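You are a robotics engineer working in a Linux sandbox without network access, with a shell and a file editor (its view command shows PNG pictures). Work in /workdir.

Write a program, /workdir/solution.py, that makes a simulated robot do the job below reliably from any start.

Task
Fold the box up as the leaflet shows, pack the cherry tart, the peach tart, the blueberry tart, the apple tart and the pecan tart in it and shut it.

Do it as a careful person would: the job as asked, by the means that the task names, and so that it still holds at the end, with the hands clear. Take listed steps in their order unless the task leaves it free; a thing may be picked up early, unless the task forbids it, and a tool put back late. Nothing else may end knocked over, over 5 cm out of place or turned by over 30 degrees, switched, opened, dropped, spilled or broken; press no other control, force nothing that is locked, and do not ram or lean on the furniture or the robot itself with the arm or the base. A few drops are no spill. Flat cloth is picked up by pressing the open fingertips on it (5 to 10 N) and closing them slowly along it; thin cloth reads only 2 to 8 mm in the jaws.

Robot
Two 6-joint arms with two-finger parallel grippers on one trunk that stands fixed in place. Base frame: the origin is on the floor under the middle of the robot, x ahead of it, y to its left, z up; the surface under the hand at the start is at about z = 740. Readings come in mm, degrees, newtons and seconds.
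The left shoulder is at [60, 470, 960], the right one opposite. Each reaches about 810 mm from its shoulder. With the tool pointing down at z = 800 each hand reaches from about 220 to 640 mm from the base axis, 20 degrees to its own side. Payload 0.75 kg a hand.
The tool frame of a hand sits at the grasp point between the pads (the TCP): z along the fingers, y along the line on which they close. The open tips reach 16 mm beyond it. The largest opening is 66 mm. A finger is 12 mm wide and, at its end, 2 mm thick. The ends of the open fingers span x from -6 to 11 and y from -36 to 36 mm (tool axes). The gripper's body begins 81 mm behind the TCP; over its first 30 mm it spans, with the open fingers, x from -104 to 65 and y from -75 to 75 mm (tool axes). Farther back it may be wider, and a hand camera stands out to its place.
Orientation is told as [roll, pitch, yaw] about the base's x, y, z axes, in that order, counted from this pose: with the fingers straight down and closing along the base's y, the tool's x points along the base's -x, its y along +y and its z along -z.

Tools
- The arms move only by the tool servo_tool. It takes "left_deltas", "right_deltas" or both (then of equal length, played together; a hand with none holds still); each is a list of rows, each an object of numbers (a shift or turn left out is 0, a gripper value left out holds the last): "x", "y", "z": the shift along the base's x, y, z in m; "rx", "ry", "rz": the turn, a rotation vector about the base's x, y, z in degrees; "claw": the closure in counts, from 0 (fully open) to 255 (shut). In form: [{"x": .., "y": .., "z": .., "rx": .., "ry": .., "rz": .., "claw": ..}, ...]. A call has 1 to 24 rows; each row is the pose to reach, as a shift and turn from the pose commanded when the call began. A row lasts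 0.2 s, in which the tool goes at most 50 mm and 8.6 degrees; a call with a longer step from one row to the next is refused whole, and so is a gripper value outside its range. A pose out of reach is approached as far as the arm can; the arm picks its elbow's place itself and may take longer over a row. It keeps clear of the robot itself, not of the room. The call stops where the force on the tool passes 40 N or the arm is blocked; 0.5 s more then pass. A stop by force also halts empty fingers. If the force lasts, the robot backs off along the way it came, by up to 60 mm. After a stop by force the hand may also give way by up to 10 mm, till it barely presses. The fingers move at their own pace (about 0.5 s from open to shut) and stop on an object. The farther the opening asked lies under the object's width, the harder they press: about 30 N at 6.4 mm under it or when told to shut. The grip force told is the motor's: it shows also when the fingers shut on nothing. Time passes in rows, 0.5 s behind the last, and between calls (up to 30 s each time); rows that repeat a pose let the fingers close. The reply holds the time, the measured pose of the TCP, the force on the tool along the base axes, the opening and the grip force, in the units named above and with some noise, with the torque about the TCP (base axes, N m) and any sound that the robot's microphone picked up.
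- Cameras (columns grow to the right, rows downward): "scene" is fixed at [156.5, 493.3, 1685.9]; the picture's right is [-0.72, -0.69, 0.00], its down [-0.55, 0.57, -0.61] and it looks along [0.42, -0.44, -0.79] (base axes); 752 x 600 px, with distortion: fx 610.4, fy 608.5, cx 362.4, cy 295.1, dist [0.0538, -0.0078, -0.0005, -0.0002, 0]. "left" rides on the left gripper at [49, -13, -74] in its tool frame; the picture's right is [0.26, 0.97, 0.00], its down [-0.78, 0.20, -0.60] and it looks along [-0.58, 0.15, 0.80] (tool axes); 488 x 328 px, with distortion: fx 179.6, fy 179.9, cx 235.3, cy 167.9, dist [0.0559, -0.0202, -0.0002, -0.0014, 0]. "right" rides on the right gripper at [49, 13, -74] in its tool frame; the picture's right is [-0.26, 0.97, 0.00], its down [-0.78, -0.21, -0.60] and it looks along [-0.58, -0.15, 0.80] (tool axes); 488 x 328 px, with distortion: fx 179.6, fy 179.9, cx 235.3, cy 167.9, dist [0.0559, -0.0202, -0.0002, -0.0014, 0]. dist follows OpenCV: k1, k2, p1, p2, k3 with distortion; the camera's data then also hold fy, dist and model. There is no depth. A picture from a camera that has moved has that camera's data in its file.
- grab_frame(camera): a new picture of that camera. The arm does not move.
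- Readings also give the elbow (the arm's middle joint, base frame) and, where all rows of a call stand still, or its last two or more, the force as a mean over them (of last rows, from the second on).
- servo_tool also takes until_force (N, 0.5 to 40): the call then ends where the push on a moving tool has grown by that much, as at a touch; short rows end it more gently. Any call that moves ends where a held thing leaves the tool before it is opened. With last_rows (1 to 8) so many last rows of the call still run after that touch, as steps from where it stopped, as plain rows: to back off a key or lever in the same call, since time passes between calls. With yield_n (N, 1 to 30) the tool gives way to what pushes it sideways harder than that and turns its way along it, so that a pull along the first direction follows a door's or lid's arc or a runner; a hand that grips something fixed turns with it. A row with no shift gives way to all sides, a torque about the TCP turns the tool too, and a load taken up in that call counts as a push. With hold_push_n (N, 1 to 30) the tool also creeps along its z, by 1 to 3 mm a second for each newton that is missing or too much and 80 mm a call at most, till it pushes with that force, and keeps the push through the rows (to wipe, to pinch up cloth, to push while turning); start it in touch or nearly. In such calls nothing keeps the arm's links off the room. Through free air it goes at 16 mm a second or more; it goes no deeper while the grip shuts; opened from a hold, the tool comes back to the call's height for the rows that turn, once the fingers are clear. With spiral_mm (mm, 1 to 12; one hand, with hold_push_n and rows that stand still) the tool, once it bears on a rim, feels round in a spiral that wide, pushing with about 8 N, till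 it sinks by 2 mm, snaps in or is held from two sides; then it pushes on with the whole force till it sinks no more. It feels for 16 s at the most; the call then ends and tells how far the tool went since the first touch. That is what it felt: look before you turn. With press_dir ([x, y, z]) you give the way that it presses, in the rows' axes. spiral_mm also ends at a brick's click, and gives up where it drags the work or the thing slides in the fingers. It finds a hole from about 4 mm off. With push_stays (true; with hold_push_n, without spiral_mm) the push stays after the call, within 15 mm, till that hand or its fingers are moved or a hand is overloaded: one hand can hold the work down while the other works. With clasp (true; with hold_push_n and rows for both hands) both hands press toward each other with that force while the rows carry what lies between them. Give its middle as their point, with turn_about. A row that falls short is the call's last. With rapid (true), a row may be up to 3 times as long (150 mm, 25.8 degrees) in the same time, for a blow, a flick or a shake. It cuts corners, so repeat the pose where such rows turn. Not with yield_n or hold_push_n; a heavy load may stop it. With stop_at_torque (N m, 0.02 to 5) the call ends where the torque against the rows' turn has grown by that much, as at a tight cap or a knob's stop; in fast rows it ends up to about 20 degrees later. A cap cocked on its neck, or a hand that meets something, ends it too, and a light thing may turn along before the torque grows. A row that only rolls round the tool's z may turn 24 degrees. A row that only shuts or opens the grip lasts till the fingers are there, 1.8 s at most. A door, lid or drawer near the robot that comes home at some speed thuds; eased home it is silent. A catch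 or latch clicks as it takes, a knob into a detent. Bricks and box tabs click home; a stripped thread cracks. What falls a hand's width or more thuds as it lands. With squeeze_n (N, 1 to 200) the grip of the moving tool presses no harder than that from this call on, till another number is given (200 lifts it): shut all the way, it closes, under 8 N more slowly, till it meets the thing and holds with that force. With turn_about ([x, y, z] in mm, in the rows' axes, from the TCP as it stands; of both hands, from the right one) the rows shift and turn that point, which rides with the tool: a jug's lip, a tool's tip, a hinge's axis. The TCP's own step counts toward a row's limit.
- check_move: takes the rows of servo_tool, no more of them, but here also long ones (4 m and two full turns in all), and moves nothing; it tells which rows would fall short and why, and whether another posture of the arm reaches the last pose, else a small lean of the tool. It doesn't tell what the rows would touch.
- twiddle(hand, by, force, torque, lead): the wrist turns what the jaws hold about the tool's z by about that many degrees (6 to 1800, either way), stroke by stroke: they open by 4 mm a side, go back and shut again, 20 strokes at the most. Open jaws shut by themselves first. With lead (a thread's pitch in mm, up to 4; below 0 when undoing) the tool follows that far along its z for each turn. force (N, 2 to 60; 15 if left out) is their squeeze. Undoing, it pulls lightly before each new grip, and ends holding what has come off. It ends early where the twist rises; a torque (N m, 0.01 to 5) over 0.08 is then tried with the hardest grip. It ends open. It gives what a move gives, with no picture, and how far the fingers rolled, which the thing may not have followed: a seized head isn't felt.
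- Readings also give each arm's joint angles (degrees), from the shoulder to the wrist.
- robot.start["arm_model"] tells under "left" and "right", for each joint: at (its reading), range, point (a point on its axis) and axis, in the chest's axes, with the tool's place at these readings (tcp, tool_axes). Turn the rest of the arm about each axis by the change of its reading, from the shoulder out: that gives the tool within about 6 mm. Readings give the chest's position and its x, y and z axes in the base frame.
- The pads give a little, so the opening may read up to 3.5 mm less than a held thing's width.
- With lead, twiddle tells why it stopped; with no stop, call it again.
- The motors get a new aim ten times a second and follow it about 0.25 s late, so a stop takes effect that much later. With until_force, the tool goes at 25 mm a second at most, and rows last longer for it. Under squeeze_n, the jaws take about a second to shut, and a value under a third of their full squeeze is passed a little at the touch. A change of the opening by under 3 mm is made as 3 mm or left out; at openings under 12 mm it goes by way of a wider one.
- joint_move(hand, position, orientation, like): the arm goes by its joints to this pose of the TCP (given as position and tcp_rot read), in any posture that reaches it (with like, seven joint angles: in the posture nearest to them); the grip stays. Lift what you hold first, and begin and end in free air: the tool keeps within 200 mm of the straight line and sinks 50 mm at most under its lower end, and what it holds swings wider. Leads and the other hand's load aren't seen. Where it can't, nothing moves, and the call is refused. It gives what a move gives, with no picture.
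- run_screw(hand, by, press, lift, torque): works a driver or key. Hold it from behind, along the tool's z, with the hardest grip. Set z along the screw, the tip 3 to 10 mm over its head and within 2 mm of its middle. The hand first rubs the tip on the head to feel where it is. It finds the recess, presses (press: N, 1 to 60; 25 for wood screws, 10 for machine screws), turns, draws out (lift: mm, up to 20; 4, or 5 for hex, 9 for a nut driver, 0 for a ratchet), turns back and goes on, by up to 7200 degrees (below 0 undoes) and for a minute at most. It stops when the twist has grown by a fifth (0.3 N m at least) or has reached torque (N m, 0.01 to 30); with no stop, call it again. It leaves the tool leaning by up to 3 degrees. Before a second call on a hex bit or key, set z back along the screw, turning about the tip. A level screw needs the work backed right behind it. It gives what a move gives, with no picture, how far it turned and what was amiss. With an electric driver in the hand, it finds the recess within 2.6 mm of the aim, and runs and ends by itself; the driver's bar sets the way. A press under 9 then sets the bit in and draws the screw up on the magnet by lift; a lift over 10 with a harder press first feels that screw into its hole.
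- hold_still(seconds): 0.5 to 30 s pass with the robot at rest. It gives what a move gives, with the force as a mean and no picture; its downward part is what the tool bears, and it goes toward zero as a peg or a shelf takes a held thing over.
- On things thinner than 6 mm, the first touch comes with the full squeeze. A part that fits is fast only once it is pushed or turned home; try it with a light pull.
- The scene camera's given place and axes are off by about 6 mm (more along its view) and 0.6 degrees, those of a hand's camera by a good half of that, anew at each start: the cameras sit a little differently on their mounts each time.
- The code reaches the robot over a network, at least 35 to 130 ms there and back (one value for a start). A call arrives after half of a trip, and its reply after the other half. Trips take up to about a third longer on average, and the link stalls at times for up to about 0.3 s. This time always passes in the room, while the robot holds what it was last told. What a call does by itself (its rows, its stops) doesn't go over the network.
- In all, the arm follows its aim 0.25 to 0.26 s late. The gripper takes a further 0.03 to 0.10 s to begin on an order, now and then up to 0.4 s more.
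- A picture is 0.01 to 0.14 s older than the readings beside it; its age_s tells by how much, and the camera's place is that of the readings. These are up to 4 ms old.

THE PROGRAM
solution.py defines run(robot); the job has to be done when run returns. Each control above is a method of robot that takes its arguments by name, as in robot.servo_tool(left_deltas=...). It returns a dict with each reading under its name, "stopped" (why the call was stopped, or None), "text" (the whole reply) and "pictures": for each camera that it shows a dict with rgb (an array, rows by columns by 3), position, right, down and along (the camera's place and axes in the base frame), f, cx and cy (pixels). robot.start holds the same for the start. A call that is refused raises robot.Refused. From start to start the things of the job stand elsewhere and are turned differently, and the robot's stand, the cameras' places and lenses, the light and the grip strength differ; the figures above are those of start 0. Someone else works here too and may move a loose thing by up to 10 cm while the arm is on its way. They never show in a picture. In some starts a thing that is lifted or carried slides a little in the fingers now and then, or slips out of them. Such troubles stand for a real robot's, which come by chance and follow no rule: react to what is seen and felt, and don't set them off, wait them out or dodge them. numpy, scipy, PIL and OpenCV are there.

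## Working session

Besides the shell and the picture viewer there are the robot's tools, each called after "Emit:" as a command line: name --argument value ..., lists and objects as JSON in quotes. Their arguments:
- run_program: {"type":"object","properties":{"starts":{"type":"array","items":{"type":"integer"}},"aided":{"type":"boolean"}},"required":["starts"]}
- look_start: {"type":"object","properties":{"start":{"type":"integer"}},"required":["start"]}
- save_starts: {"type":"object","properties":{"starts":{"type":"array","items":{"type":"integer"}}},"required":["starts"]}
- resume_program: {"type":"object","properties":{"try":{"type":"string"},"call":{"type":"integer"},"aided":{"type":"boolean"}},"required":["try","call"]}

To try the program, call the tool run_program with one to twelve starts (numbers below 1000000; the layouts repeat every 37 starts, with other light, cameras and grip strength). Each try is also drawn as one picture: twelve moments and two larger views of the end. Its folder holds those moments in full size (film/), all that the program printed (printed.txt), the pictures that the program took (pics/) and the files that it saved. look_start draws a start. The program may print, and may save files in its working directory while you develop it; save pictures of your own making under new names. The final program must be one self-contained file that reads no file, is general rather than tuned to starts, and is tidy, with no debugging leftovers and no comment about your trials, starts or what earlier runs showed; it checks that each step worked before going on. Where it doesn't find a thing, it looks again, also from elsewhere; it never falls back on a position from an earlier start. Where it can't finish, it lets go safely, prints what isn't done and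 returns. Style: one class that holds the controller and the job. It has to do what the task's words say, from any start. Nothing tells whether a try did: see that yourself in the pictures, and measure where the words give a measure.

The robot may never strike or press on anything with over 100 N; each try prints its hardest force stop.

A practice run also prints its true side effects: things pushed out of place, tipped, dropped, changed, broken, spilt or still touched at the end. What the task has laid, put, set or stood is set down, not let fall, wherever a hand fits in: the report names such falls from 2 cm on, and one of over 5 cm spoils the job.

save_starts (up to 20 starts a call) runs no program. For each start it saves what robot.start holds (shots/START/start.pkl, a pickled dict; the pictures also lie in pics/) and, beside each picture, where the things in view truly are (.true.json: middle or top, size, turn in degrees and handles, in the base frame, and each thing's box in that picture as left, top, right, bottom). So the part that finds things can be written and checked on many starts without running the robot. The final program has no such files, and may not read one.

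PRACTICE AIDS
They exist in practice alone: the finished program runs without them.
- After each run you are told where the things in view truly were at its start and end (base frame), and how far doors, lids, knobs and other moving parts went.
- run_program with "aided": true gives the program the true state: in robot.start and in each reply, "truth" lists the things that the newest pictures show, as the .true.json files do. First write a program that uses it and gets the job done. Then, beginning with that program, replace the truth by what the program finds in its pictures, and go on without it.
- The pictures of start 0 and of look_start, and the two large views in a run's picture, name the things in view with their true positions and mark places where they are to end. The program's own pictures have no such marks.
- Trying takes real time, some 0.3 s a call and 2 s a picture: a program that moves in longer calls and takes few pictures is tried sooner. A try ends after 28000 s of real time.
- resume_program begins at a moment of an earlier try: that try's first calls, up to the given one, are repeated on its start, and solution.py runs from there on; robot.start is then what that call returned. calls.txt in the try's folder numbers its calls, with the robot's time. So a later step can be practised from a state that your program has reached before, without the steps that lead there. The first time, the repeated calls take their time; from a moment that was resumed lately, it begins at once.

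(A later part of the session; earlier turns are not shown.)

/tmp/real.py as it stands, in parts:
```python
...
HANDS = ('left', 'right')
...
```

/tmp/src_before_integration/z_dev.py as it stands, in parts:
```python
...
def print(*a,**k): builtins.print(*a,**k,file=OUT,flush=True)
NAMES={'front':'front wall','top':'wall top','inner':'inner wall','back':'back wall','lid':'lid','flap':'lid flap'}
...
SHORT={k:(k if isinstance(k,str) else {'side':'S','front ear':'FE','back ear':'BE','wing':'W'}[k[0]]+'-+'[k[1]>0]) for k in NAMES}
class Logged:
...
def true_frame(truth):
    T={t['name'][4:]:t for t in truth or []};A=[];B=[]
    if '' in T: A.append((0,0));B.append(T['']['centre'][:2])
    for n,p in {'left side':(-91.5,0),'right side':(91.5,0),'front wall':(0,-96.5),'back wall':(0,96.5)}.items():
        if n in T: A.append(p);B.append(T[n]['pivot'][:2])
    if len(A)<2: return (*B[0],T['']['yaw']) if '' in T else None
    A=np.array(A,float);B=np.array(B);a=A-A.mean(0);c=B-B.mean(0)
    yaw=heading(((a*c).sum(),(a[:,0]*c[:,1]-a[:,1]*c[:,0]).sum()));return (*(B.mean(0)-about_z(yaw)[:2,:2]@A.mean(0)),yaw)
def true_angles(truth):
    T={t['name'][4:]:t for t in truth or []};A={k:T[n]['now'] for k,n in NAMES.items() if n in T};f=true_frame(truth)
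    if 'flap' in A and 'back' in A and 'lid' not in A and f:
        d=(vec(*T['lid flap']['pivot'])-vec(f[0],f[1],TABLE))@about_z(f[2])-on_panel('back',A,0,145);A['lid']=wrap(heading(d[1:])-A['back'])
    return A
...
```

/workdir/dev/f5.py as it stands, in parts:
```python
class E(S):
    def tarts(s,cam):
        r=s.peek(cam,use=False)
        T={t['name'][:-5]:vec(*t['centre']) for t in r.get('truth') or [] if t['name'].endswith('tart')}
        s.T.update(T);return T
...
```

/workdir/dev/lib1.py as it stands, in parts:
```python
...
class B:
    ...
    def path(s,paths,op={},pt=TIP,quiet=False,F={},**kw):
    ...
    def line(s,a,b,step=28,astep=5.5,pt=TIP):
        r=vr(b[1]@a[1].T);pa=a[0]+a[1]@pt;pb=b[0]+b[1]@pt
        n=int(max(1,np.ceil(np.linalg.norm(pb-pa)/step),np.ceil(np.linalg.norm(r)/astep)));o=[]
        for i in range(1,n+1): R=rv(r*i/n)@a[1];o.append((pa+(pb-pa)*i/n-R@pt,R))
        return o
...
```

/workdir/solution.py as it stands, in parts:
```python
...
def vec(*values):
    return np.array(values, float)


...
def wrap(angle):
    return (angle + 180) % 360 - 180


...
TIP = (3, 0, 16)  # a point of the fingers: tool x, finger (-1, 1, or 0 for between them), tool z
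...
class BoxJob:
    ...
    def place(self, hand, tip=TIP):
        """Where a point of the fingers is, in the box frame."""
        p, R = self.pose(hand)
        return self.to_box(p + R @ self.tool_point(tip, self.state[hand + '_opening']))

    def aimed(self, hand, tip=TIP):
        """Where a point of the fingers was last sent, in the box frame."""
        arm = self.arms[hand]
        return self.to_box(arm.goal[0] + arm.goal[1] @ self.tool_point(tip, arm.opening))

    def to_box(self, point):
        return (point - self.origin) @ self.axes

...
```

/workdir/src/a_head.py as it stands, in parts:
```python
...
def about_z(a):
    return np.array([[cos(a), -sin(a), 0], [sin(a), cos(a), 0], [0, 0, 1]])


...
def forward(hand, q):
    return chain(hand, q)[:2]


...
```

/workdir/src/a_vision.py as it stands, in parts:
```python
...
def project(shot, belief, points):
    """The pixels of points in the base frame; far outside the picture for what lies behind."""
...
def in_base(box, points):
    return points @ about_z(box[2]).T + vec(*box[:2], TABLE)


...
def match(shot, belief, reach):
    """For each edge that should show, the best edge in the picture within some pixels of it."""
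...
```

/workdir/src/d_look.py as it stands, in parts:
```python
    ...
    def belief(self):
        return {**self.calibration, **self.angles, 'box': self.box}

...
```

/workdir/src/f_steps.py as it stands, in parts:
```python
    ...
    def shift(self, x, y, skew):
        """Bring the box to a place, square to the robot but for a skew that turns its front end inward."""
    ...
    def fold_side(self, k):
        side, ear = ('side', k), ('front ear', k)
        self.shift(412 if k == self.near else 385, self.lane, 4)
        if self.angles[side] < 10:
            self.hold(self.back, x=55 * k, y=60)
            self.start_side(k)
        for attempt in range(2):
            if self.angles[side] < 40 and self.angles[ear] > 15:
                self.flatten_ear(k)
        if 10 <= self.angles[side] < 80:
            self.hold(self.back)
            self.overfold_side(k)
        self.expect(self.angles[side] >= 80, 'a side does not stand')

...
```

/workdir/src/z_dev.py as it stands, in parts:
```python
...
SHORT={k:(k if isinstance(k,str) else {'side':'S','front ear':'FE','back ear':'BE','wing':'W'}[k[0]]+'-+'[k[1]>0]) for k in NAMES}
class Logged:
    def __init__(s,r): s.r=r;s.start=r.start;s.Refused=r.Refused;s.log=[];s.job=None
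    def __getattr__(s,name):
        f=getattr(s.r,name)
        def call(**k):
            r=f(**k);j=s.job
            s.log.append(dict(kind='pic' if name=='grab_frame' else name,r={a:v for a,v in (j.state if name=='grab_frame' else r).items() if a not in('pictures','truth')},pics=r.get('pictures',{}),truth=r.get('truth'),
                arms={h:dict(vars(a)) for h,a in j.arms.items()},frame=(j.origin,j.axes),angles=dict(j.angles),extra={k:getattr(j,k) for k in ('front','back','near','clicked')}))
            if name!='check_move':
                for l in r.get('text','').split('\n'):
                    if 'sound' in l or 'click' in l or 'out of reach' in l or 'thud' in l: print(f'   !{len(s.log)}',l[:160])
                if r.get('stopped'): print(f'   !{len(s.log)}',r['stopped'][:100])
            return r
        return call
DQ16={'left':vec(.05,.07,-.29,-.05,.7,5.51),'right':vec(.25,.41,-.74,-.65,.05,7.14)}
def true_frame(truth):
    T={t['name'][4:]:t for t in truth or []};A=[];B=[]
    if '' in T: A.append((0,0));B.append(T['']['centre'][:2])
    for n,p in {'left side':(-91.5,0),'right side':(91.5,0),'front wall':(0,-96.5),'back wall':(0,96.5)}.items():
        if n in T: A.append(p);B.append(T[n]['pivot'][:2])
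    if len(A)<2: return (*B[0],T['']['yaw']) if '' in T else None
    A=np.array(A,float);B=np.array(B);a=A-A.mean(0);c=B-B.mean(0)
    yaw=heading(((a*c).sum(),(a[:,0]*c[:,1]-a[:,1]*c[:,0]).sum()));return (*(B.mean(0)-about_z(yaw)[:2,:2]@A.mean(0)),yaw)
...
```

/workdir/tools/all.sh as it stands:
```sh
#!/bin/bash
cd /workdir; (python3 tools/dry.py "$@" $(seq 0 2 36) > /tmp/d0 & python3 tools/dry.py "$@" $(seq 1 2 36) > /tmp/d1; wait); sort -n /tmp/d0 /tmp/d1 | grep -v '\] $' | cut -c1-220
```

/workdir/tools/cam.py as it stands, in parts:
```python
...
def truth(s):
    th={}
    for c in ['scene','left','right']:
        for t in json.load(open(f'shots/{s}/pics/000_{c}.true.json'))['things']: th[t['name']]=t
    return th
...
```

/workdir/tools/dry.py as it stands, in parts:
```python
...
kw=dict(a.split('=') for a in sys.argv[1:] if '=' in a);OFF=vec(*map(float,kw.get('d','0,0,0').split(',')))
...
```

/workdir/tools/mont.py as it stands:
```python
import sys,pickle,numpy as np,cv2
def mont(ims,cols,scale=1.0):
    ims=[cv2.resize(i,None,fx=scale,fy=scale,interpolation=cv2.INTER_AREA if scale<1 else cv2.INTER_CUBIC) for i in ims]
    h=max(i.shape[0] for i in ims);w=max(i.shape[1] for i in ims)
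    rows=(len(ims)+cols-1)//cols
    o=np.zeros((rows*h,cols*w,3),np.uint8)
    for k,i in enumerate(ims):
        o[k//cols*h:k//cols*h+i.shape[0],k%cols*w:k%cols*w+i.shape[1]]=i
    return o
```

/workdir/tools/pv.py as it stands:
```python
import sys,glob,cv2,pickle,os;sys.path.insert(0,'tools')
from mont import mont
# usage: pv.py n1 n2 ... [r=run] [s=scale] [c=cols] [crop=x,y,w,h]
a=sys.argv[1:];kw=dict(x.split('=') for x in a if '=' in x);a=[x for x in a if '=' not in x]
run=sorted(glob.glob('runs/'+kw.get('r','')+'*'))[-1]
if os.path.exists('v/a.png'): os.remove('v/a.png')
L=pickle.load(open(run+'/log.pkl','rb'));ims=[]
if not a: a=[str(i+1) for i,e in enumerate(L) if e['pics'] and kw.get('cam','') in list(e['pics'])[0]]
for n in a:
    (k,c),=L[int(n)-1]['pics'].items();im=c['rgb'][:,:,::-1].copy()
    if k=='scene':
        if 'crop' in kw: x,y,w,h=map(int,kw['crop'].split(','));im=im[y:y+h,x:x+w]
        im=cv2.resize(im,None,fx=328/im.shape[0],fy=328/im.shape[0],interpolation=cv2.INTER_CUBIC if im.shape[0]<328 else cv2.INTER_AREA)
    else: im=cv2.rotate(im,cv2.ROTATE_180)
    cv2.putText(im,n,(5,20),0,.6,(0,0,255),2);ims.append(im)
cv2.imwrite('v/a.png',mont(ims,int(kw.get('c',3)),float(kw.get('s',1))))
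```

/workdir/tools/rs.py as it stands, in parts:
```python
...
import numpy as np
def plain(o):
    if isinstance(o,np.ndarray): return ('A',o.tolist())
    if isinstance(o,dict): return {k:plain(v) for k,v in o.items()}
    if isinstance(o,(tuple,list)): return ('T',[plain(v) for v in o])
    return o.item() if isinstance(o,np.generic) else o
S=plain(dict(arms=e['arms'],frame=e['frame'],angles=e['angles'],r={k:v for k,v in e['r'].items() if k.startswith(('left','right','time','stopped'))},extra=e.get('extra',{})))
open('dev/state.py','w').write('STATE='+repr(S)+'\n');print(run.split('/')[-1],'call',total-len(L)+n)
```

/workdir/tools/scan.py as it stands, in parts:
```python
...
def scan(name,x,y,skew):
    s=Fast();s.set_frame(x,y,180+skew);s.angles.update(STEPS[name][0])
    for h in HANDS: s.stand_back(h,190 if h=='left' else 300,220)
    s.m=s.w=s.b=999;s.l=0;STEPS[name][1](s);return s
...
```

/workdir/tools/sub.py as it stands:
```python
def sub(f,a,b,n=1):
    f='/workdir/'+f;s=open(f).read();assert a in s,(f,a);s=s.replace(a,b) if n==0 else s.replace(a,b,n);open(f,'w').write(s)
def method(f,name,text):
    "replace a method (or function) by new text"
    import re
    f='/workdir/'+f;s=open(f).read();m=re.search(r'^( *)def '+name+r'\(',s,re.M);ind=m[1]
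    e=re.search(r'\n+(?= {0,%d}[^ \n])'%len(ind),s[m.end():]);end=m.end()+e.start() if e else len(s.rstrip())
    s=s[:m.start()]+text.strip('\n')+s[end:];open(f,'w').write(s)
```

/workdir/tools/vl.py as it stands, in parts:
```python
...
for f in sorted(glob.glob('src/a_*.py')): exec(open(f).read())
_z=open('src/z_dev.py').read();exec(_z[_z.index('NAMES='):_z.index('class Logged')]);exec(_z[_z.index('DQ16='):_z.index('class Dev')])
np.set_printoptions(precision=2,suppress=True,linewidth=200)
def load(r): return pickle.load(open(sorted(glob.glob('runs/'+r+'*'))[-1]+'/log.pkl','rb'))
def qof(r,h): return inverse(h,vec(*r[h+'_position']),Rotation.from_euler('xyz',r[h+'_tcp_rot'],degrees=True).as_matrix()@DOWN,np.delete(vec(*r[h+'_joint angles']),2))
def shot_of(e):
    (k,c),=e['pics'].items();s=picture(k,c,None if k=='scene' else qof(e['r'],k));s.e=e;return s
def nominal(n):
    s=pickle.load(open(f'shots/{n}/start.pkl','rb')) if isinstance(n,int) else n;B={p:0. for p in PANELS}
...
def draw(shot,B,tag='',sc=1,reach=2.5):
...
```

```bash
cd /workdir; python3 - <<'EOF'
exec(open('tools/sub.py').read())
sub('src/f_steps.py',"self.shift(412 if k == self.near else 385, self.lane, 4)","self.shift(412 if k == self.near else 378, self.lane, 4)")
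s=open('src/z_dev.py').read();a,b=s.index('class Logged'),s.index('DQ16=');c=s.index('def true_frame');d=s.index('class Dev')
s=s[:a]+'''class Logged:
    def __init__(s,r): s.r=r;s.start=r.start;s.Refused=r.Refused;s.log=[];s.job=None;s.truth={};s.marks=[]
    def __getattr__(s,name):
        f=getattr(s.r,name)
        def call(**k):
            r=f(**k);j=s.job
            if name=='grab_frame': s.truth.update({t['name']:t for t in r.get('truth') or []})
            s.log.append(dict(kind='pic' if name=='grab_frame' else name,r={a:v for a,v in (j.state if name=='grab_frame' else r).items() if a not in('pictures','truth')},
                pics={c:{a:v for a,v in p.items() if a!='rgb'} for c,p in r.get('pictures',{}).items()} if name=='grab_frame' else {},truth=r.get('truth') if name=='grab_frame' else None,
                arms={h:dict(vars(a)) for h,a in j.arms.items()},belief=j.belief(),where=where()))
            for l in r.get('text','').split('\\n'):
                if 'heard' in l or 'out of reach' in l: print(f'   !{len(s.log)}',where(),l[:110])
            if r.get('stopped'): print(f'   !{len(s.log)}',where(),r['stopped'][:70])
            return r
        return call
def where():
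    f=[f for f in traceback.extract_stack() if f.name not in('call','where','send','play','move','attempt','swing','travel','anchor','follow','shoot','glance','look','wait','<listcomp>','<genexpr>','approach','press','expect')][-1];return f'{f.name}:{f.lineno}'
'''+s[c:d]+'''def plain(o):
    if isinstance(o,np.ndarray): return ('A',o.tolist())
    if isinstance(o,SimpleNamespace): return ('N',plain(vars(o)))
    if isinstance(o,dict): return {k:plain(v) for k,v in o.items() if k not in('pictures','truth','robot')}
    if isinstance(o,(tuple,list)): return ('T',[plain(v) for v in o])
    return o.item() if isinstance(o,np.generic) else o
def unplain(o):
    if isinstance(o,dict): return {k:unplain(v) for k,v in o.items()}
    if isinstance(o,tuple): return np.array(o[1]) if o[0]=='A' else SimpleNamespace(**unplain(o[1])) if o[0]=='N' else tuple(unplain(v) for v in o[1])
    return o
_track=track;SHARES=[]
def track(*a):
    r=_track(*a);SHARES.append('%.2f'%r[1]);return r
class Dev(BoxJob):
    def glance(s,hand,*panels):
        s.robot.truth={};SHARES.clear();old=s.box;ok=super().glance(hand,*panels);T=list(s.robot.truth.values());f=true_frame(T);A=true_angles(T)
        d=lambda b:'(%.0f %.0f %.0f)'%(*s.to_box(vec(*b[:2],0))[:2],wrap(b[2]-s.box[2]))
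        tl=[t['tilt'] for t in T if t['name']=='box' and t['tilt']]
        print(f'[{len(s.robot.log)-1} {hand[0]} {where().split(":")[0]}]','/'.join(SHARES),'' if ok else 'FAIL','was'+d(old),*(['true'+d(f)] if f else []),*(['tilt',*tl] if tl else []),
              *[f'{SHORT[p]}={s.angles[p]:.0f}'+(f'/{A[p]:.0f}' if p in A else '') for p in NAMES if p in panels or (p in A and abs(A[p]-s.angles[p])>6)]);return ok
    def show(s,h,tip=TIP,tag=''):
        print(f'#{len(s.robot.log)} {h[0]} {tag} goal',s.aimed(h,tip),'err',s.place(h,tip)-s.aimed(h,tip),'F',np.round(vec(*s.state[h+'_force'])@s.axes).astype(int),'op',s.state[h+'_opening'])
    def survey(s):
        super().survey();print('box',s.box,'bias',*[a.bias for a in s.arms.values()],'tarts',{k[:3]:v[:2].round().astype(int).tolist() for k,v in s.tarts.items()})
    def achieve(s,name,step,panels):
        s.stage=getattr(s,'stage',-1)+1
        if s.stage<FIRST: return True
        if s.stage>LAST: raise KeyboardInterrupt
        s.robot.marks.append((s.stage,len(s.robot.log),plain(vars(s))));print(f'== {s.stage} {name} call {len(s.robot.log)} t {s.state["time_s"]:.0f} box',s.box.round(),'lane',s.lane)
        return super().achieve(name,step,panels)
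    def expect(s,c,complaint):
        if not c: print('   EXPECT',where())
        super().expect(c,complaint)
FIRST,LAST,STATE=0,99,None
def run(robot):
    r=Logged(robot);j=Dev(r);r.job=j
    if STATE: vars(j).update(unplain(STATE));j.stage=-1
    try: j.run()
    except KeyboardInterrupt: pass
    except Exception as e: print('EXC',repr(e),*[f'\\n  {f.name}: {f.line[:130]}' for f in traceback.extract_tb(e.__traceback__)][-4:])
    print('time',j.state['time_s'],'calls',len(r.log));pickle.dump(r.log,open('log.pkl','wb'));pickle.dump(r.marks,open('marks.pkl','wb'))
'''
open('src/z_dev.py','w').write(s)
open('tools/rs.py','w').write('''"rs.py run stage : write dev/state.py with the controller's state at the start of a stage"
import sys,glob,pickle,re
run=sorted(glob.glob('/workdir/runs/'+sys.argv[1]+'*'))[-1];L=pickle.load(open(run+'/log.pkl','rb'));k=int(sys.argv[2])
(_,n,S),=[m for m in pickle.load(open(run+'/marks.pkl','rb')) if m[0]==k]
total=len([l for l in open(run+'/calls.txt') if re.match(r'\\s*\\d',l)])
open('/workdir/dev/state.py','w').write(f'FIRST={k}\\nLAST={sys.argv[3] if len(sys.argv)>3 else 99}\\nSTATE='+repr(S)+'\\n');print(run.split('/')[-1],'call',total-len(L)+n)
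''')
s=open('tools/vl.py').read().replace("exec(_z[_z.index('DQ16='):_z.index('class Dev')])","exec(_z[_z.index('def true_frame'):_z.index('def plain')])")
s=s.replace("def load(r): return pickle.load(open(sorted(glob.glob('runs/'+r+'*'))[-1]+'/log.pkl','rb'))","""def load(r):
    d=sorted(glob.glob('runs/'+r+'*'))[-1];L=pickle.load(open(d+'/log.pkl','rb'));off=len([l for l in open(d+'/calls.txt') if l.strip()[:1].isdigit()])-len(L)
    for i,e in enumerate(L):
        for k in e['pics']: e['file']=f'{d}/pics/{i+1+off:03d}_{k}.png'
    return L""").replace("(k,c),=e['pics'].items();s=","(k,c),=e['pics'].items();c=c if 'rgb' in c else {**c,'rgb':cv2.imread(e['file'])[:,:,::-1]};s=")
open('tools/vl.py','w').write(s)
open('tools/pv.py','w').write('''"pv.py n1 n2 ... [r=run] [s=scale] [c=cols] [m=1: draw the belief after that look]"
import sys;a=sys.argv[1:];exec(open('tools/vl.py').read());kw=dict(x.split('=') for x in a if '=' in x);a=[x for x in a if '=' not in x]
if os.path.exists('v/a.png'): os.remove('v/a.png')
ims=[];L=load(kw.get('r',''))
for n in map(int,a):
    e=L[n-1];sh=shot_of(e);B=next((x for x in L[n:] if x['kind']!='pic'),e)['belief']
    if 'm' in kw: im=draw(sh,B,n)
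    else:
        im=sh.rgb[:,:,::-1].astype(np.uint8)
        if sh.camera=='scene':
            o=np.clip(project(sh,B,in_base(B['box'],vec(0,60,30)))-(244,164),0,(752-488,600-328)).astype(int);im=im[o[1]:o[1]+328,o[0]:o[0]+488].copy()
        else: im=cv2.rotate(im,cv2.ROTATE_180)
        cv2.putText(im,str(n),(5,20),0,.6,(0,0,255),2)
    ims.append(im)
show(ims,int(kw.get('c',3)),float(kw.get('s',1)))
''')
EOF
cat > tools/mk.sh <<'EOF'
#!/bin/bash
# mk.sh [dev/state.py ...] : build with the dev harness
cd /workdir; cat src/[a-y]_*.py src/z_dev.py "$@" | sed "s/hand cannot reach its place')/hand cannot reach its place ' + str(asked.round()) + where())/" > solution.py; python3 -m pyflakes solution.py 2>/dev/null | head
EOF
python3 tools/dry.py 16; tools/mk.sh; python3 -c "import ast;ast.parse(open('solution.py').read())"
```

```text
16 [50, 20] 
```

Emit:
run_program --starts '[16,0]' --aided true

```text
start 16: the program ran to its end; ended at 1116 s after 641 calls; force stops 0; side effects: none; picture: runs/060_start16/film.png
truly, at the start (base frame, mm): box middle [349.0, 18.0, 741.0], turned 176.0 degrees; cherry tart middle [596.0, -591.0, 760.0], turned 21.0 degrees; box inside top [349.0, 17.0, 743.0], turned 176.0 degrees; peach tart middle [568.0, -506.0, 760.0], turned 61.0 degrees; blueberry tart middle [531.0, -424.0, 760.0], turned 101.0 degrees; apple tart middle [508.0, 412.0, 760.0], turned 141.0 degrees; pecan tart middle [471.0, 499.0, 760.0], turned -179.0 degrees; box front wall middle [357.0, 139.0, 741.0], turned to -0.0 degrees (shut 90.0, open 0.0); box wall top middle [359.0, 166.0, 741.0], turned to -0.0 degrees (shut 90.0, open 0.0); box inner wall middle [361.0, 193.0, 741.0], turned to 0.0 degrees (shut 90.0, open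 0.0); box right front ear middle [242.0, 149.0, 741.0], turned to -0.0 degrees (shut 90.0, open 0.0); box right side middle [233.0, 26.0, 741.0], turned to 0.0 degrees (shut 90.0, open 0.0); box left front ear middle [472.0, 133.0, 741.0], turned to -0.0 degrees (shut 90.0, open 0.0); box left side middle [464.0, 10.0, 741.0], turned to 0.0 degrees (shut 90.0, open 0.0); box back wall middle [340.0, -102.0, 741.0], turned to -0.0 degrees (shut 90.0, open 0.0); box lid flap middle [325.0, -328.0, 741.0], turned to 0.0 degrees (shut 90.0, open 0.0)
truly, at the end (base frame, mm): box wall top middle [399.0, 114.0, 790.0], turned to 82.2 degrees (shut 90.0, open 0.0); box inner wall middle [399.0, 110.0, 767.0], turned to 96.8 degrees (shut 90.0, open 0.0); box lid flap middle [399.0, 106.0, 766.0], turned to 86.0 degrees (shut 90.0, open 0.0); box front wall middle [399.0, 118.0, 766.0], turned to 89.5 degrees (shut 90.0, open 0.0); box lid middle [398.0, 14.0, 788.0], turned to 93.7 degrees (shut 90.0, open 0.0); box back wall middle [398.0, -77.0, 766.0], turned to 87.5 degrees (shut 90.0, open 0.0); box left side middle [490.0, 20.0, 766.0], turned to 89.9 degrees (shut 90.0, open 0.0); box right lid wing middle [312.0, 17.0, 769.0], turned to 92.2 degrees (shut 90.0, open 0.0); box right side middle [306.0, 21.0, 766.0], turned to 89.4 degrees (shut 90.0, open 0.0); cooling board middle [489.0, 455.0, 745.0], turned 21.0 degrees; cooling board middle [565.0, -507.0, 745.0], turned 21.0 degrees; leaflet middle [832.0, -36.0, 873.0], turned -94.0 degrees
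truly, parts that move: box front wall turns from 90 (shut) to 0 (open) degrees: -0 at the start, -0 to 90.5 on the way, 89.5 at the end; box wall top turns from 90 (shut) to 0 (open) degrees: -0 at the start, -0 to 97.5 on the way, 82.2 at the end; box inner wall turns from 90 (shut) to 0 (open) degrees: 0 at the start, 0 to 109.7 on the way, 96.8 at the end; box right front ear turns from 90 (shut) to 0 (open) degrees: -0 at the start, -42.9 to 149.3 on the way, 89.6 at the end; box right side turns from 90 (shut) to 0 (open) degrees: 0 at the start, 0 to 150 on the way, 89.4 at the end; box left front ear turns from 90 (shut) to 0 (open) degrees: -0 at the start, -63.3 to 152.1 on the way, 89.6 at the end; box left side turns from 90 (shut) to 0 (open) degrees: 0 at the start, 0 to 156.2 on the way, 89.9 at the end; box back wall turns from 90 (shut) to 0 (open) degrees: -0 at the start, -0.2 to 90.5 on the way, 87.5 at the end

start 0: the program ran to its end; ended at 1072 s after 629 calls; force stops 0; side effects: peach tart broken; apple tart broken; picture: runs/060_start0/film.png
truly, at the start (base frame, mm): box middle [431.0, 75.0, 741.0], turned -180.0 degrees; cherry tart middle [523.0, -367.0, 760.0], turned -103.0 degrees; box inside top [431.0, 74.0, 743.0], turned -180.0 degrees; peach tart middle [610.0, -392.0, 760.0], turned -63.0 degrees; blueberry tart middle [698.0, -408.0, 760.0], turned -23.0 degrees; apple tart middle [523.0, 419.0, 760.0], turned 25.0 degrees; pecan tart middle [617.0, 415.0, 760.0], turned 65.0 degrees; box right side middle [316.0, 75.0, 741.0], turned to 0.0 degrees (shut 90.0, open 0.0); box right front ear middle [316.0, 198.0, 741.0], turned to -0.0 degrees (shut 90.0, open 0.0); box front wall middle [431.0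, 196.0, 741.0], turned to -0.0 degrees (shut 90.0, open 0.0); box wall top middle [431.0, 224.0, 741.0], turned to -0.0 degrees (shut 90.0, open 0.0); box right back ear middle [316.0, -45.0, 741.0], turned to 0.0 degrees (shut 90.0, open 0.0); box inner wall middle [431.0, 251.0, 741.0], turned to 0.0 degrees (shut 90.0, open 0.0); box back wall middle [432.0, -45.0, 741.0], turned to -0.0 degrees (shut 90.0, open 0.0); box right lid wing middle [326.0, -164.0, 741.0], turned to 0.0 degrees (shut 90.0, open 0.0); box left side middle [547.0, 76.0, 741.0], turned to 0.0 degrees (shut 90.0, open 0.0)
truly, at the end (base frame, mm): box wall top middle [405.0, 118.0, 790.0], turned to 85.2 degrees (shut 90.0, open 0.0); box lid flap middle [405.0, 110.0, 767.0], turned to 86.3 degrees (shut 90.0, open 0.0); box inner wall middle [405.0, 114.0, 766.0], turned to 93.9 degrees (shut 90.0, open 0.0); box front wall middle [405.0, 122.0, 766.0], turned to 89.4 degrees (shut 90.0, open 0.0); box lid middle [404.0, 18.0, 788.0], turned to 93.5 degrees (shut 90.0, open 0.0); box back wall middle [402.0, -73.0, 766.0], turned to 87.5 degrees (shut 90.0, open 0.0); box left lid wing middle [490.0, 19.0, 769.0], turned to 91.6 degrees (shut 90.0, open 0.0); box left side middle [495.0, 23.0, 766.0], turned to 90.0 degrees (shut 90.0, open 0.0); box right lid wing middle [318.0, 22.0, 769.0], turned to 94.8 degrees (shut 90.0, open 0.0); box right side middle [312.0, 26.0, 766.0], turned to 89.4 degrees (shut 90.0, open 0.0); leaflet middle [707.0, 29.0, 873.0], turned -91.0 degrees; cooling board middle [611.0, -389.0, 745.0], turned -103.0 degrees; cooling board middle [570.0, 417.0, 745.0], turned -95.0 degrees
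truly, parts that move: box right side turns from 90 (shut) to 0 (open) degrees: 0 at the start, 0 to 149.4 on the way, 89.4 at the end; box right front ear turns from 90 (shut) to 0 (open) degrees: -0 at the start, -40.7 to 148.1 on the way, 89.6 at the end; box front wall turns from 90 (shut) to 0 (open) degrees: -0 at the start, -0 to 90.5 on the way, 89.4 at the end; box wall top turns from 90 (shut) to 0 (open) degrees: -0 at the start, -0 to 97.4 on the way, 85.2 at the end; box right back ear turns from 90 (shut) to 0 (open) degrees: 0 at the start, -39.8 to 150.8 on the way, 89.4 at the end; box inner wall turns from 90 (shut) to 0 (open) degrees: 0 at the start, 0 to 109.8 on the way, 93.9 at the end; box back wall turns from 90 (shut) to 0 (open) degrees: -0 at the start, -0.4 to 90.5 on the way, 87.5 at the end; box right lid wing turns from 90 (shut) to 0 (open) degrees: 0 at the start, -0.8 to 159.6 on the way, 94.8 at the end
```

```bash
cd /workdir; cat runs/060_start0/out.txt | cut -c1-150
```

```text
== 0 find the blank call 0 t 0 box [0. 0. 0.] lane 0
box [428.5  76.9 180.6] bias [-0.7 -0.1  0.   1.1  1.9  2.5] [ 1.  -0.2  0.4 -2.5 -0.5 -6.9] tarts {'che': [524, -366], 'pea': [609, -389], 'blu': [70
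== 1 raise a side call 49 t 63 box [428.  77. 181.] lane 75
[51 l slide_blank] 0.97  was(0 -0 -0) true(-2 2 -1)
[57 r slide_blank] 0.96  was(0 -0 0) true(-2 1 -0)
[69 l inspect] 0.97  was(6 0 1) true(-3 1 -0)
[73 r hold] 0.94  was(1 -0 0) true(-2 1 -1)
[79 l lift_ear] 0.99  was(-1 0 -0) true(-3 1 -1)
[94 l lift_ear] 0.98  was(0 -1 1) true(-3 2 -1) FE-=14/14
[110 l flatten_ear] 0.98  was(0 0 0) true(-3 2 -0) S-=18/17 FE-=9/10
[120 l overfold_side] 0.97  was(-1 -1 -0) true(-3 1 -1)
[129 l overfold_side] 0.97  was(-4 -0 -2) true(-3 1 -1) S-=90/90 FE-=-16/-16 BE-=-22/-22
== 2 raise a side call 130 t 198 box [380.  74. 184.] lane 75
[136 l slide_blank] 0.98  was(-1 -0 -0) true(-3 2 -0)
[143 r slide_blank] 0.93  was(-1 -1 0) true(-4 1 -0)
[155 l inspect] 0.99  was(-4 0 0) true(-3 1 -0)
[159 r hold] 0.96  was(1 -1 -0) true(-1 1 -0)
[165 l lift_ear] 0.98  was(-1 1 0) true(-2 1 -0)
[181 l lift_ear] 0.93  was(0 -1 -0) true(-2 1 -0) FE+=12/12
[197 l flatten_ear] 0.96  was(1 -0 0) true(-1 1 -0) S+=16/18 FE+=12/10
[207 l overfold_side] 0.96  was(-2 -0 -0) true(-3 1 -1)
[216 l overfold_side] 0.95  was(3 -1 2) true(-3 2 -1) S+=88/89 FE+=-10/-11 BE+=-20/-20
== 3 turn an ear in call 217 t 336 box [411.  73. 182.] lane 75
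[222 l slide_blank] 0.97  was(0 -2 -0) true(-2 1 -1)
[229 r slide_blank] 0.92  was(0 -1 0) true(-2 1 -0)
[241 l inspect] 0.96  was(1 -1 -0) true(-3 1 -0)
[246 r hold] 0.95  was(2 -0 -0) true(-2 1 -0)
[252 l fold_ear] 0.94  was(-2 0 0) true(-3 1 -1)
[259 l fold_ear] 0.91  was(-1 -0 0) true(-4 1 -1) FE-=90/88
== 4 turn an ear in call 260 t 398 box [392.  74. 181.] lane 75
[262 l fold_ear] 0.91  was(1 -1 -0) true(-3 1 -0)
[269 l fold_ear] 0.90  was(-0 -1 -0) true(-3 0 -0) FE+=86/86
== 5 turn an ear in call 270 t 416 box [393.  73. 181.] lane 75
[277 l hold] 0.93  was(-0 1 0) true(-3 2 -1)
[283 r fold_ear] 0.85  was(1 -0 0) true(-3 2 -0)
[290 r fold_ear] 0.73/0.73  was(1 -1 -0) true(-2 1 -0) BE-=86/88
== 6 turn an ear in call 291 t 450 box [394.  73. 181.] lane 75
[293 r fold_ear] 0.81  was(0 1 -0) true(-2 2 -0)
[300 r fold_ear] 0.76/0.76  was(-1 -1 0) true(-2 1 -0) BE+=86/88
== 7 lock the front wall call 301 t 470 box [394.  73. 181.] lane 75
[308 r slip_beneath] 0.82  was(0 0 -0) true(-2 1 -0)
[321 r hold] 0.64/0.64 FAIL was(0 0 0) true(-4 7 -1) tilt 3
[325 r inspect] 0.59/0.59 FAIL was(0 0 0) true(-4 7 -1) tilt 3
[328 r inspect] 0.65/0.65  was(3 -8 1) true(-2 -1 -0) tilt 3
[337 l raise_front] 0.61/0.61 FAIL was(0 0 0) true(-1 0 -0) front=50/48
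[340 l inspect] 0.32/0.32 FAIL was(0 0 0) true(-1 0 -0) front=50/48
[343 l inspect] 0.69/0.69  was(-1 -1 -0) true(-3 -1 -0) front=48/48
   !352 roll_front:1185 heard: click, click
[357 l inspect] 0.87  was(-1 -0 0) true(-3 -0 -1) front=89/90 top=90/79 inner=98/100
[367 l inspect] 0.87  was(-0 0 0) true(-3 0 -1) front=89/89 top=99/86 inner=88/93
== 8 fold a wing of the lid call 368 t 587 box [396.  63. 180.] lane 75
[374 l slide_tray] 0.84  was(0 -0 0) true(-3 1 -1) top=99/86
[382 l inspect] 0.90  was(-1 -3 0) true(-3 0 -1) top=99/86
[386 l slip_beneath] 0.91  was(0 0 0) true(-3 0 -0) top=99/86
[399 l hold] 0.61/0.60 FAIL was(0 0 0) true(-5 -2 0) tilt 1 top=99/86
[403 l inspect] 0.62/0.62 FAIL was(0 0 0) true(-5 -2 0) tilt 1 top=99/86
[406 l inspect] 0.69/0.69  was(3 3 -1) true(-3 1 -1) tilt 1 top=99/86
[424 r turn_wing] 0.91  was(0 1 0) true(-3 1 -0) top=99/86 back=37/35 lid=-5/-3 W+=72
   !429 squeeze_wing:1270 stopped in row 18 (right hand): the held thing left the tool; the comm
[438 r inspect] 0.82  was(-2 3 -1) true(-4 2 -0) top=99/86 back=33/35 lid=2/-1 W+=94
== 9 fold a wing of the lid call 439 t 728 box [399.  80. 190.] lane 75
[445 l slide_tray] 0.82  was(0 -1 -0) true(-2 0 -0) top=99/86
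[453 l inspect] 0.93  was(-0 -3 0) true(-2 -0 -0) top=99/85
[456 l hold] 0.92  was(-0 1 -0) true(-3 0 -0) top=99/85
[464 r take] 0.82  was(-1 1 -0) true(-3 1 -0) top=99/85 back=30 lid=0
[474 r turn_wing] 0.90  was(-0 -0 0) true(-2 0 -0) top=99/85 back=32/34 lid=-0 W-=72
   !478 squeeze_wing:1270 stopped in row 18 (right hand): the held thing left the tool; the comm
[488 r inspect] 0.89  was(-6 2 1) true(-3 0 -0) top=99/85 back=30 lid=6 W-=89
== 10 fold the lid's flap call 489 t 824 box [357.   1. 178.] lane 75
[493 r take] 0.87  was(-0 0 -0) true(-3 0 -1) top=99/85 back=32 lid=3
[502 r fold_flap] 0.92  was(0 0 -0) true(-3 0 -0) top=99/85 back=33 lid=1 flap=55/55
== 11 pack the cherry tart call 503 t 848 box [357.   2. 178.] lane 20
[509 l slide_tray] 0.86  was(-1 1 -0) true(-2 -0 -0) top=99/85
[517 l inspect] 0.88  was(-1 -3 0) true(-3 0 -0) top=99/85 inner=88/94
== 12 pack the peach tart call 535 t 898 box [404.  18. 180.] lane 20
== 13 pack the blueberry tart call 550 t 926 box [404.  18. 180.] lane 20
   !564 put:1377 stopped in row 2 (right hand): the held thing left the tool; the comma
== 14 pack the apple tart call 566 t 954 box [404.  18. 180.] lane 20
== 15 pack the pecan tart call 583 t 983 box [404.  18. 180.] lane 20
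== 16 shut the box call 597 t 1006 box [404.  18. 180.] lane 20
[608 l tuck_flap] 0.90  was(-0 -0 0) true(-2 0 -1) top=99/85 lid=60/60
[626 l inspect] 0.86  was(-2 7 -0) true(-2 -0 -0) top=99/85 back=88/88 lid=91/94
== 17 withdraw call 627 t 1069 box [402.  24. 179.] lane 20
time 1071.8 calls 629
```

View /workdir/runs/060_start0/film.png

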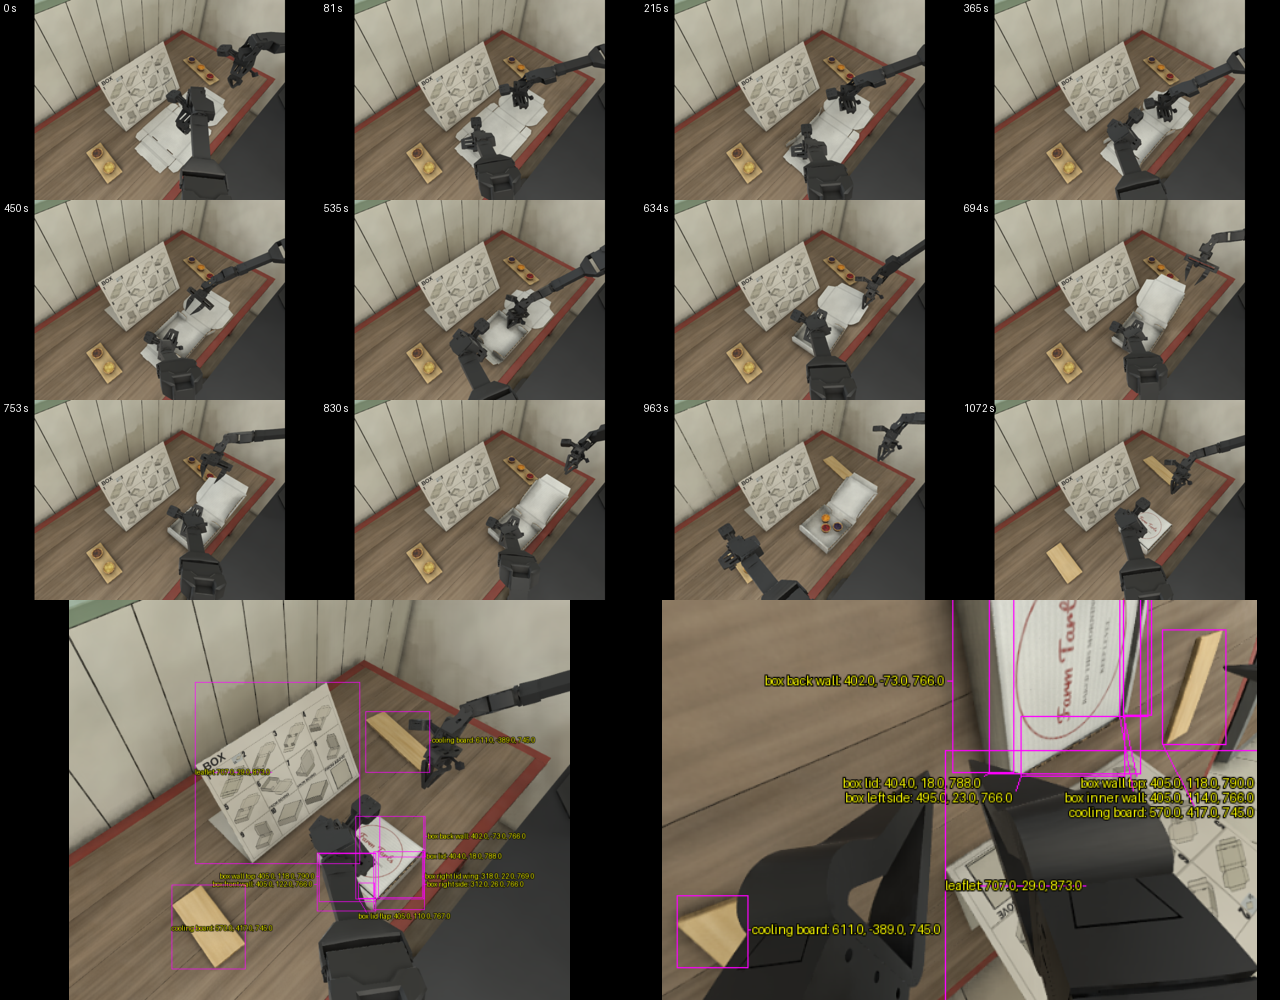

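```bash
cd /workdir; cat > tools/lg.py <<'EOF'
"lg.py run a b : calls with aim, error, force, opening"
import sys;a=sys.argv[1:];exec(open('tools/vl.py').read());L=load(a[0]);np.set_printoptions(precision=0,suppress=True)
prev=None
for i in range(int(a[1])-1,min(int(a[2]),len(L))):
    e=L[i];B=e['belief'];o=[]
    if e['kind']=='pic': continue
    for h in HANDS:
        A=e['arms'][h]
        if prev is None or np.abs(A['goal'][0]-prev['arms'][h]['goal'][0]).max()>.01 or A['opening']!=prev['arms'][h]['opening'] or np.abs(A['force']-prev['arms'][h]['force']).max()>.01 or 'all' in a:
            p,R=forward(h,qof(e['r'],h)+B['bias',h]);M=about_z(B['box'][2]);g=A['goal'][0]+A['goal'][1]@TIP
            o.append(f"{h[0]} {(g-vec(*B['box'][:2],740))@M} err {((p+R@TIP-g)@M).round(1).tolist()} F {vec(*e['r'][h+'_force'])@M} op {A['opening']:.0f}/{e['r'][h+'_opening']} g {e['r'][h+'_grasp_force']}")
    prev=e
    if o and(len(a)<4 or a[3]=='all' or a[3] in e['where']): print(i+1,e['where'],*o)
EOF
python3 tools/lg.py 060_start0 520 597 p | grep -v "op 66\|op 58/5" | cut -c1-130; grep -v "^\[" runs/060_start16/out.txt | grep -v == | cut -c1-150;  grep "FAIL\|inspect.*front=" runs/060_start16/out.txt
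```

```text
528 pick:1353 r [-123.  383.   17.] err [0.8, 0.5, -1.5] F [1. 0. 3.] op 0/46.1 g 2.7
529 pick:1354 r [-123.  383.   57.] err [-0.1, -0.1, -0.9] F [ 0.  1. -3.] op 0/46.1 g 2.2
530 put:1374 r [-123.  383.  220.] err [0.2, -0.7, -1.0] F [-1.  0. -4.] op 0/46.1 g 1.9
531 put:1374 r [ -0.  -1. 217.] err [0.8, -0.2, -1.2] F [ 9. 11. -3.] op 0/46.1 g 1.8
532 put:1374 r [ 0. -1. 77.] err [1.7, 0.9, 0.9] F [-1. -2.  2.] op 0/46.1 g 2.5
533 put:1376 r [ 0. -1. 12.] err [2.0, 0.7, -2.1] F [1. 2. 2.] op 0/46.1 g 2.1
543 pick:1353 r [-210.  406.   17.] err [1.8, 1.7, -3.2] F [ 3. -0.  3.] op 0/45.1 g 3.1
544 pick:1354 r [-210.  406.   57.] err [0.6, 1.6, -0.1] F [ 0. -0. -4.] op 0/45.1 g 2.3
545 put:1374 r [-210.  406.  220.] err [0.9, 3.9, -0.4] F [ 1.  0. -3.] op 0/45.1 g 3.0
546 put:1374 r [-39.  49. 217.] err [1.4, -0.7, -0.2] F [ 8. 10. -4.] op 0/45.1 g 2.0
547 put:1374 r [-39.  49.  77.] err [1.4, -1.5, -1.0] F [-1.  0.  2.] op 0/45.1 g 2.8
548 put:1376 r [-39.  49.  12.] err [2.0, -1.9, 0.3] F [-1. -1.  2.] op 0/45.1 g 2.3
558 pick:1353 r [-298.  422.   17.] err [0.5, 1.9, -2.6] F [4. 2. 3.] op 0/44.5 g 3.3
559 pick:1354 r [-298.  422.   57.] err [-0.9, 1.5, 0.6] F [-11.   0.  -2.] op 0/44.2 g 3.3
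560 put:1374 r [-298.  422.  220.] err [20.0, 2.9, 1.2] F [ 0. -0. -2.] op 0/44.2 g 3.4
561 put:1374 r [ 39.  49. 217.] err [0.6, -0.9, -0.3] F [-6. -8.  2.] op 0/44.2 g 3.0
562 put:1374 r [39. 49. 77.] err [2.9, 1.5, -0.2] F [-1. -1.  2.] op 0/44.2 g 3.1
563 put:1376 r [39. 49. 12.] err [1.9, -0.2, 0.4] F [ 0. -0.  2.] op 0/44.2 g 3.0
564 put:1377 r [39. 49. 12.] err [1.4, -0.3, -1.7] F [-1. -1.  2.] op 58/39.0 g 5.3
576 pick:1353 l [-111. -404.   17.] err [1.4, -0.7, -3.0] F [-2.  0.  3.] op 0/44.5 g 2.5
577 pick:1354 l [-111. -404.   57.] err [-0.4, -0.2, -0.0] F [ 1. -1. -4.] op 0/44.2 g 2.6
578 put:1374 l [-111. -404.   90.] err [0.1, 0.1, 0.3] F [ 1.  1. -4.] op 0/44.2 g 1.3
579 put:1374 l [-39. -49.  87.] err [-0.2, -1.0, -0.6] F [ 6. -7. -2.] op 0/44.2 g 2.2
580 put:1374 l [-39. -49.  77.] err [-0.2, -0.4, -1.2] F [ 1. -1.  1.] op 0/44.2 g 2.1
581 put:1376 l [-39. -49.  12.] err [0.5, -0.4, -1.6] F [-0.  1.  2.] op 0/44.2 g 1.9
590 pick:1353 l [-205. -402.   17.] err [-0.4, -0.3, -2.7] F [-3. -0.  3.] op 0/45.8 g 2.0
591 pick:1354 l [-205. -402.   57.] err [-0.0, 0.1, -0.9] F [ 0.  0. -4.] op 0/45.8 g 1.5
592 put:1374 l [-205. -402.   90.] err [0.4, 0.4, -0.6] F [ 0. -0. -3.] op 0/45.8 g 1.7
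593 put:1374 l [ 39. -49.  87.] err [1.4, 0.1, 0.5] F [-5.  5. -2.] op 0/45.8 g 1.5
594 put:1374 l [ 39. -49.  77.] err [1.1, 0.6, -0.2] F [-1.  1.  2.] op 0/45.8 g 1.4
595 put:1376 l [ 39. -49.  12.] err [1.2, 0.2, 0.2] F [-1.  1.  2.] op 0/45.8 g 1.4
box [349.1  19.8 176.3] bias [-0.  -0.2 -0.  -0.1  0.7  5.5] [ 0.4  0.5 -0.7 -0.6 -0.   7.1] tarts {'che': [599, -589], 'blu': [534, -421], 'pea': [57
   !376 roll_front:1185 heard: click, click
   !445 squeeze_wing:1270 stopped in row 18 (right hand): the held thing left the tool; the comm
   !494 squeeze_wing:1270 stopped in row 18 (right hand): the held thing left the tool; the comm
time 1116.4 calls 641
[339 r hold] 0.56/0.56 FAIL was(0 0 0) true(-2 5 -2) tilt 3
[343 r inspect] 0.56/0.56 FAIL was(0 0 0) true(-2 6 -2) tilt 3
[346 r inspect] 0.59/0.59 FAIL was(0 0 0) true(-3 6 -2) tilt 3
[349 r inspect] 0.61/0.61 FAIL was(0 0 0) true(-3 6 -2) tilt 3
[361 l raise_front] 0.50/0.49 FAIL was(0 0 0) true(2 3 0) front=50/48
[364 l inspect] 0.19/0.19 FAIL was(0 0 0) true(2 3 0) front=50/48
[367 l inspect] 0.80  was(-3 -3 -0) true(-0 -0 -0) front=48/48
[381 l inspect] 0.91  was(0 0 -0) true(0 -0 -0) front=88/90 top=91/79 inner=97/100
[391 l inspect] 0.91  was(-0 0 -0) true(-0 0 -0) front=88/89 top=99/83 inner=88/96
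```

```bash
cd /workdir; python3 tools/lg.py 060_start0 344 367 | cut -c1-130;python3 tools/lg.py 060_start16 382 391 seat | cut -c1-130; python3 tools/pv.py 321 337 340 343 367 368 r=060_start0 m=1
```

```text
345 roll_front:1168 l [  -0. -196.   59.] err [0.5, 0.1, -0.6] F [-2. -0.  2.] op 24/24.3 g 0.1 r [-1. 59.  4.] err [-2.0, 0.3, 0.
346 roll_front:1169 l [   0. -111.   80.] err [0.1, -1.6, -1.2] F [ 5. -5.  1.] op 24/24.0 g 0.1
347 roll_front:1179 l [  0. -91.  20.] err [-1.9, 15.2, 30.5] F [ 5. -4.  7.] op 35/50.9 g 2.0
349 roll_front:1182 l [  0. -97.  21.] err [-0.8, 3.0, 2.3] F [-5.  9. -2.] op 19/20.8 g 9.9
350 roll_front:1183 l [  0. -97.  21.] err [-0.5, 0.9, 2.9] F [-2.  5. -0.] op 0/16.0 g 11.3
351 roll_front:1184 l [  0. -93.  25.] err [-0.9, -1.2, 0.4] F [-5.  5. -4.] op 0/9.0 g 11.5
352 roll_front:1185 l [  0. -93.  21.] err [-0.8, -0.7, 2.1] F [-3.  3. 14.] op 0/9.0 g 11.3
353 roll_front:1186 l [ -1. -94.  23.] err [1.5, -1.4, 0.2] F [ 1. -0. -3.] op 40/39.7 g 0.1
354 roll_front:1187 l [  0. -92.  64.] err [-1.4, 0.2, 1.4] F [ 1. -1. -4.] op 40/39.7 g 0.0
355 inspect:897 l [  0. -92. 130.] err [-0.2, 0.3, -0.8] F [-0. -1. -3.] op 40/39.7 g 0.0
356 inspect:897 l [  -0. -139.  130.] err [-0.0, 0.1, 0.1] F [-6.  4. -1.] op 66/65.6 g 0.0
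359 seat_front:1194 l [  0. -90.  90.] err [0.1, -0.7, -1.3] F [ 5. -5.  1.] op 0/0.0 g 21.7
360 seat_front:1194 l [ -0. -90.  60.] err [-1.0, -0.4, 1.0] F [-1.  1.  2.] op 0/0.0 g 22.3
361 seat_front:1195 l [ -0. -90.  52.] err [-0.3, -0.6, 1.2] F [-1. -1.  4.] op 0/0.0 g 22.0
362 seat_front:1196 l [ -0. -90.  52.] err [-0.4, -0.1, -0.0] F [-4.  3. 20.] op 0/0.0 g 22.9
363 let_up:813 l [ -0. -90.  52.] err [0.5, -0.1, 1.0] F [ 2. -2. -2.] op 0/0.0 g 22.3
364 let_up:814 l [ -0. -90.  65.] err [-1.1, 0.3, 0.4] F [ 1.  1. -4.] op 0/0.0 g 22.3
365 inspect:897 l [ -0. -90. 130.] err [-1.1, -0.6, -1.5] F [ 1. -0. -3.] op 0/0.0 g 22.0
366 inspect:897 l [  -0. -140.  130.] err [-0.8, 0.4, 0.5] F [-6.  4. -2.] op 66/65.9 g 0.1
383 seat_front:1194 l [ -0. -90.  90.] err [0.4, -1.3, -0.6] F [ 5. -6. -0.] op 0/0.0 g 16.6 r [-2. 57.  4.] err [-1.7, 1.0, -0.8]
384 seat_front:1194 l [ -0. -90.  60.] err [0.5, 1.4, 0.8] F [-0.  1.  2.] op 0/0.0 g 17.2
385 seat_front:1195 l [ -0. -90.  52.] err [1.3, 0.7, -0.0] F [-0.  0.  3.] op 0/0.0 g 16.9
386 seat_front:1196 l [ -0. -90.  52.] err [3.4, 1.4, -3.8] F [-7.  7. 18.] op 0/0.0 g 16.9[ WARN:0@0.294] global loadsave.cpp:275 findDecoder imread_('runs/060_start0/pics/321_right.png'): can't open/read file: check file path/integrity
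Traceback (most recent call last):
  File "/workdir/tools/pv.py", line 6, in <module>
    e=L[n-1];sh=shot_of(e);B=next((x for x in L[n:] if x['kind']!='pic'),e)['belief']
                ~~~~~~~^^^
  File "<string>", line 14, in shot_of
TypeError: 'NoneType' object is not subscriptable
```

View /workdir/v/a.png

```text
The path /workdir/v/a.png does not exist. Please provide a valid path.
```

```bash
cd /workdir; ls runs/060_start0/pics | grep png | tr '\n' ' ' | cut -c1-700; ls runs/060_start0/pics | wc -l; du -sh runs/060_start0; sed -n '321p' runs/060_start0/calls.txt
```

```text
000_left.png 000_right.png 000_scene.png 010_left.png 011_right.png 018_left.png 019_right.png 020_scene.png 027_left.png 028_right.png 034_left.png 035_right.png 040_left.png 041_right.png 049_left.png 050_right.png 057_left.png 058_right.png 059_scene.png 062_left.png 063_scene.png 069_right.png 070_scene.png 083_left.png 084_scene.png 087_right.png 088_scene.png 094_left.png 095_scene.png 111_left.png 112_scene.png 130_left.png 131_scene.png 141_left.png 142_scene.png 152_left.png 153_scene.png 159_left.png 160_scene.png 166_right.png 167_scene.png 179_left.png 180_scene.png 183_right.png 184_scene.png 189_left.png 190_scene.png 206_left.png 207_scene.png 223_left.png 224_scene.png 233_le
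298
64M	runs/060_start0
321 499.4 s grab_frame
```

```bash
cd /workdir; python3 - <<'EOF'
exec(open('tools/sub.py').read())
s=open('tools/vl.py').read();a,b=s.index('    for i,e in enumerate(L):\n        for k in e'),s.index('    return L')
s=s[:a]+"    for e,f in zip([e for e in L if e['pics']][::-1],sorted(glob.glob(d+'/pics/*.png'),key=lambda f:-int(os.path.basename(f).split('_')[0]))): e['file']=f\n"+s[b:];open('tools/vl.py','w').write(s)
EOF
python3 tools/pv.py 321 337 340 343 367 368 r=060_start0 m=1
```

```text
(no output)
```

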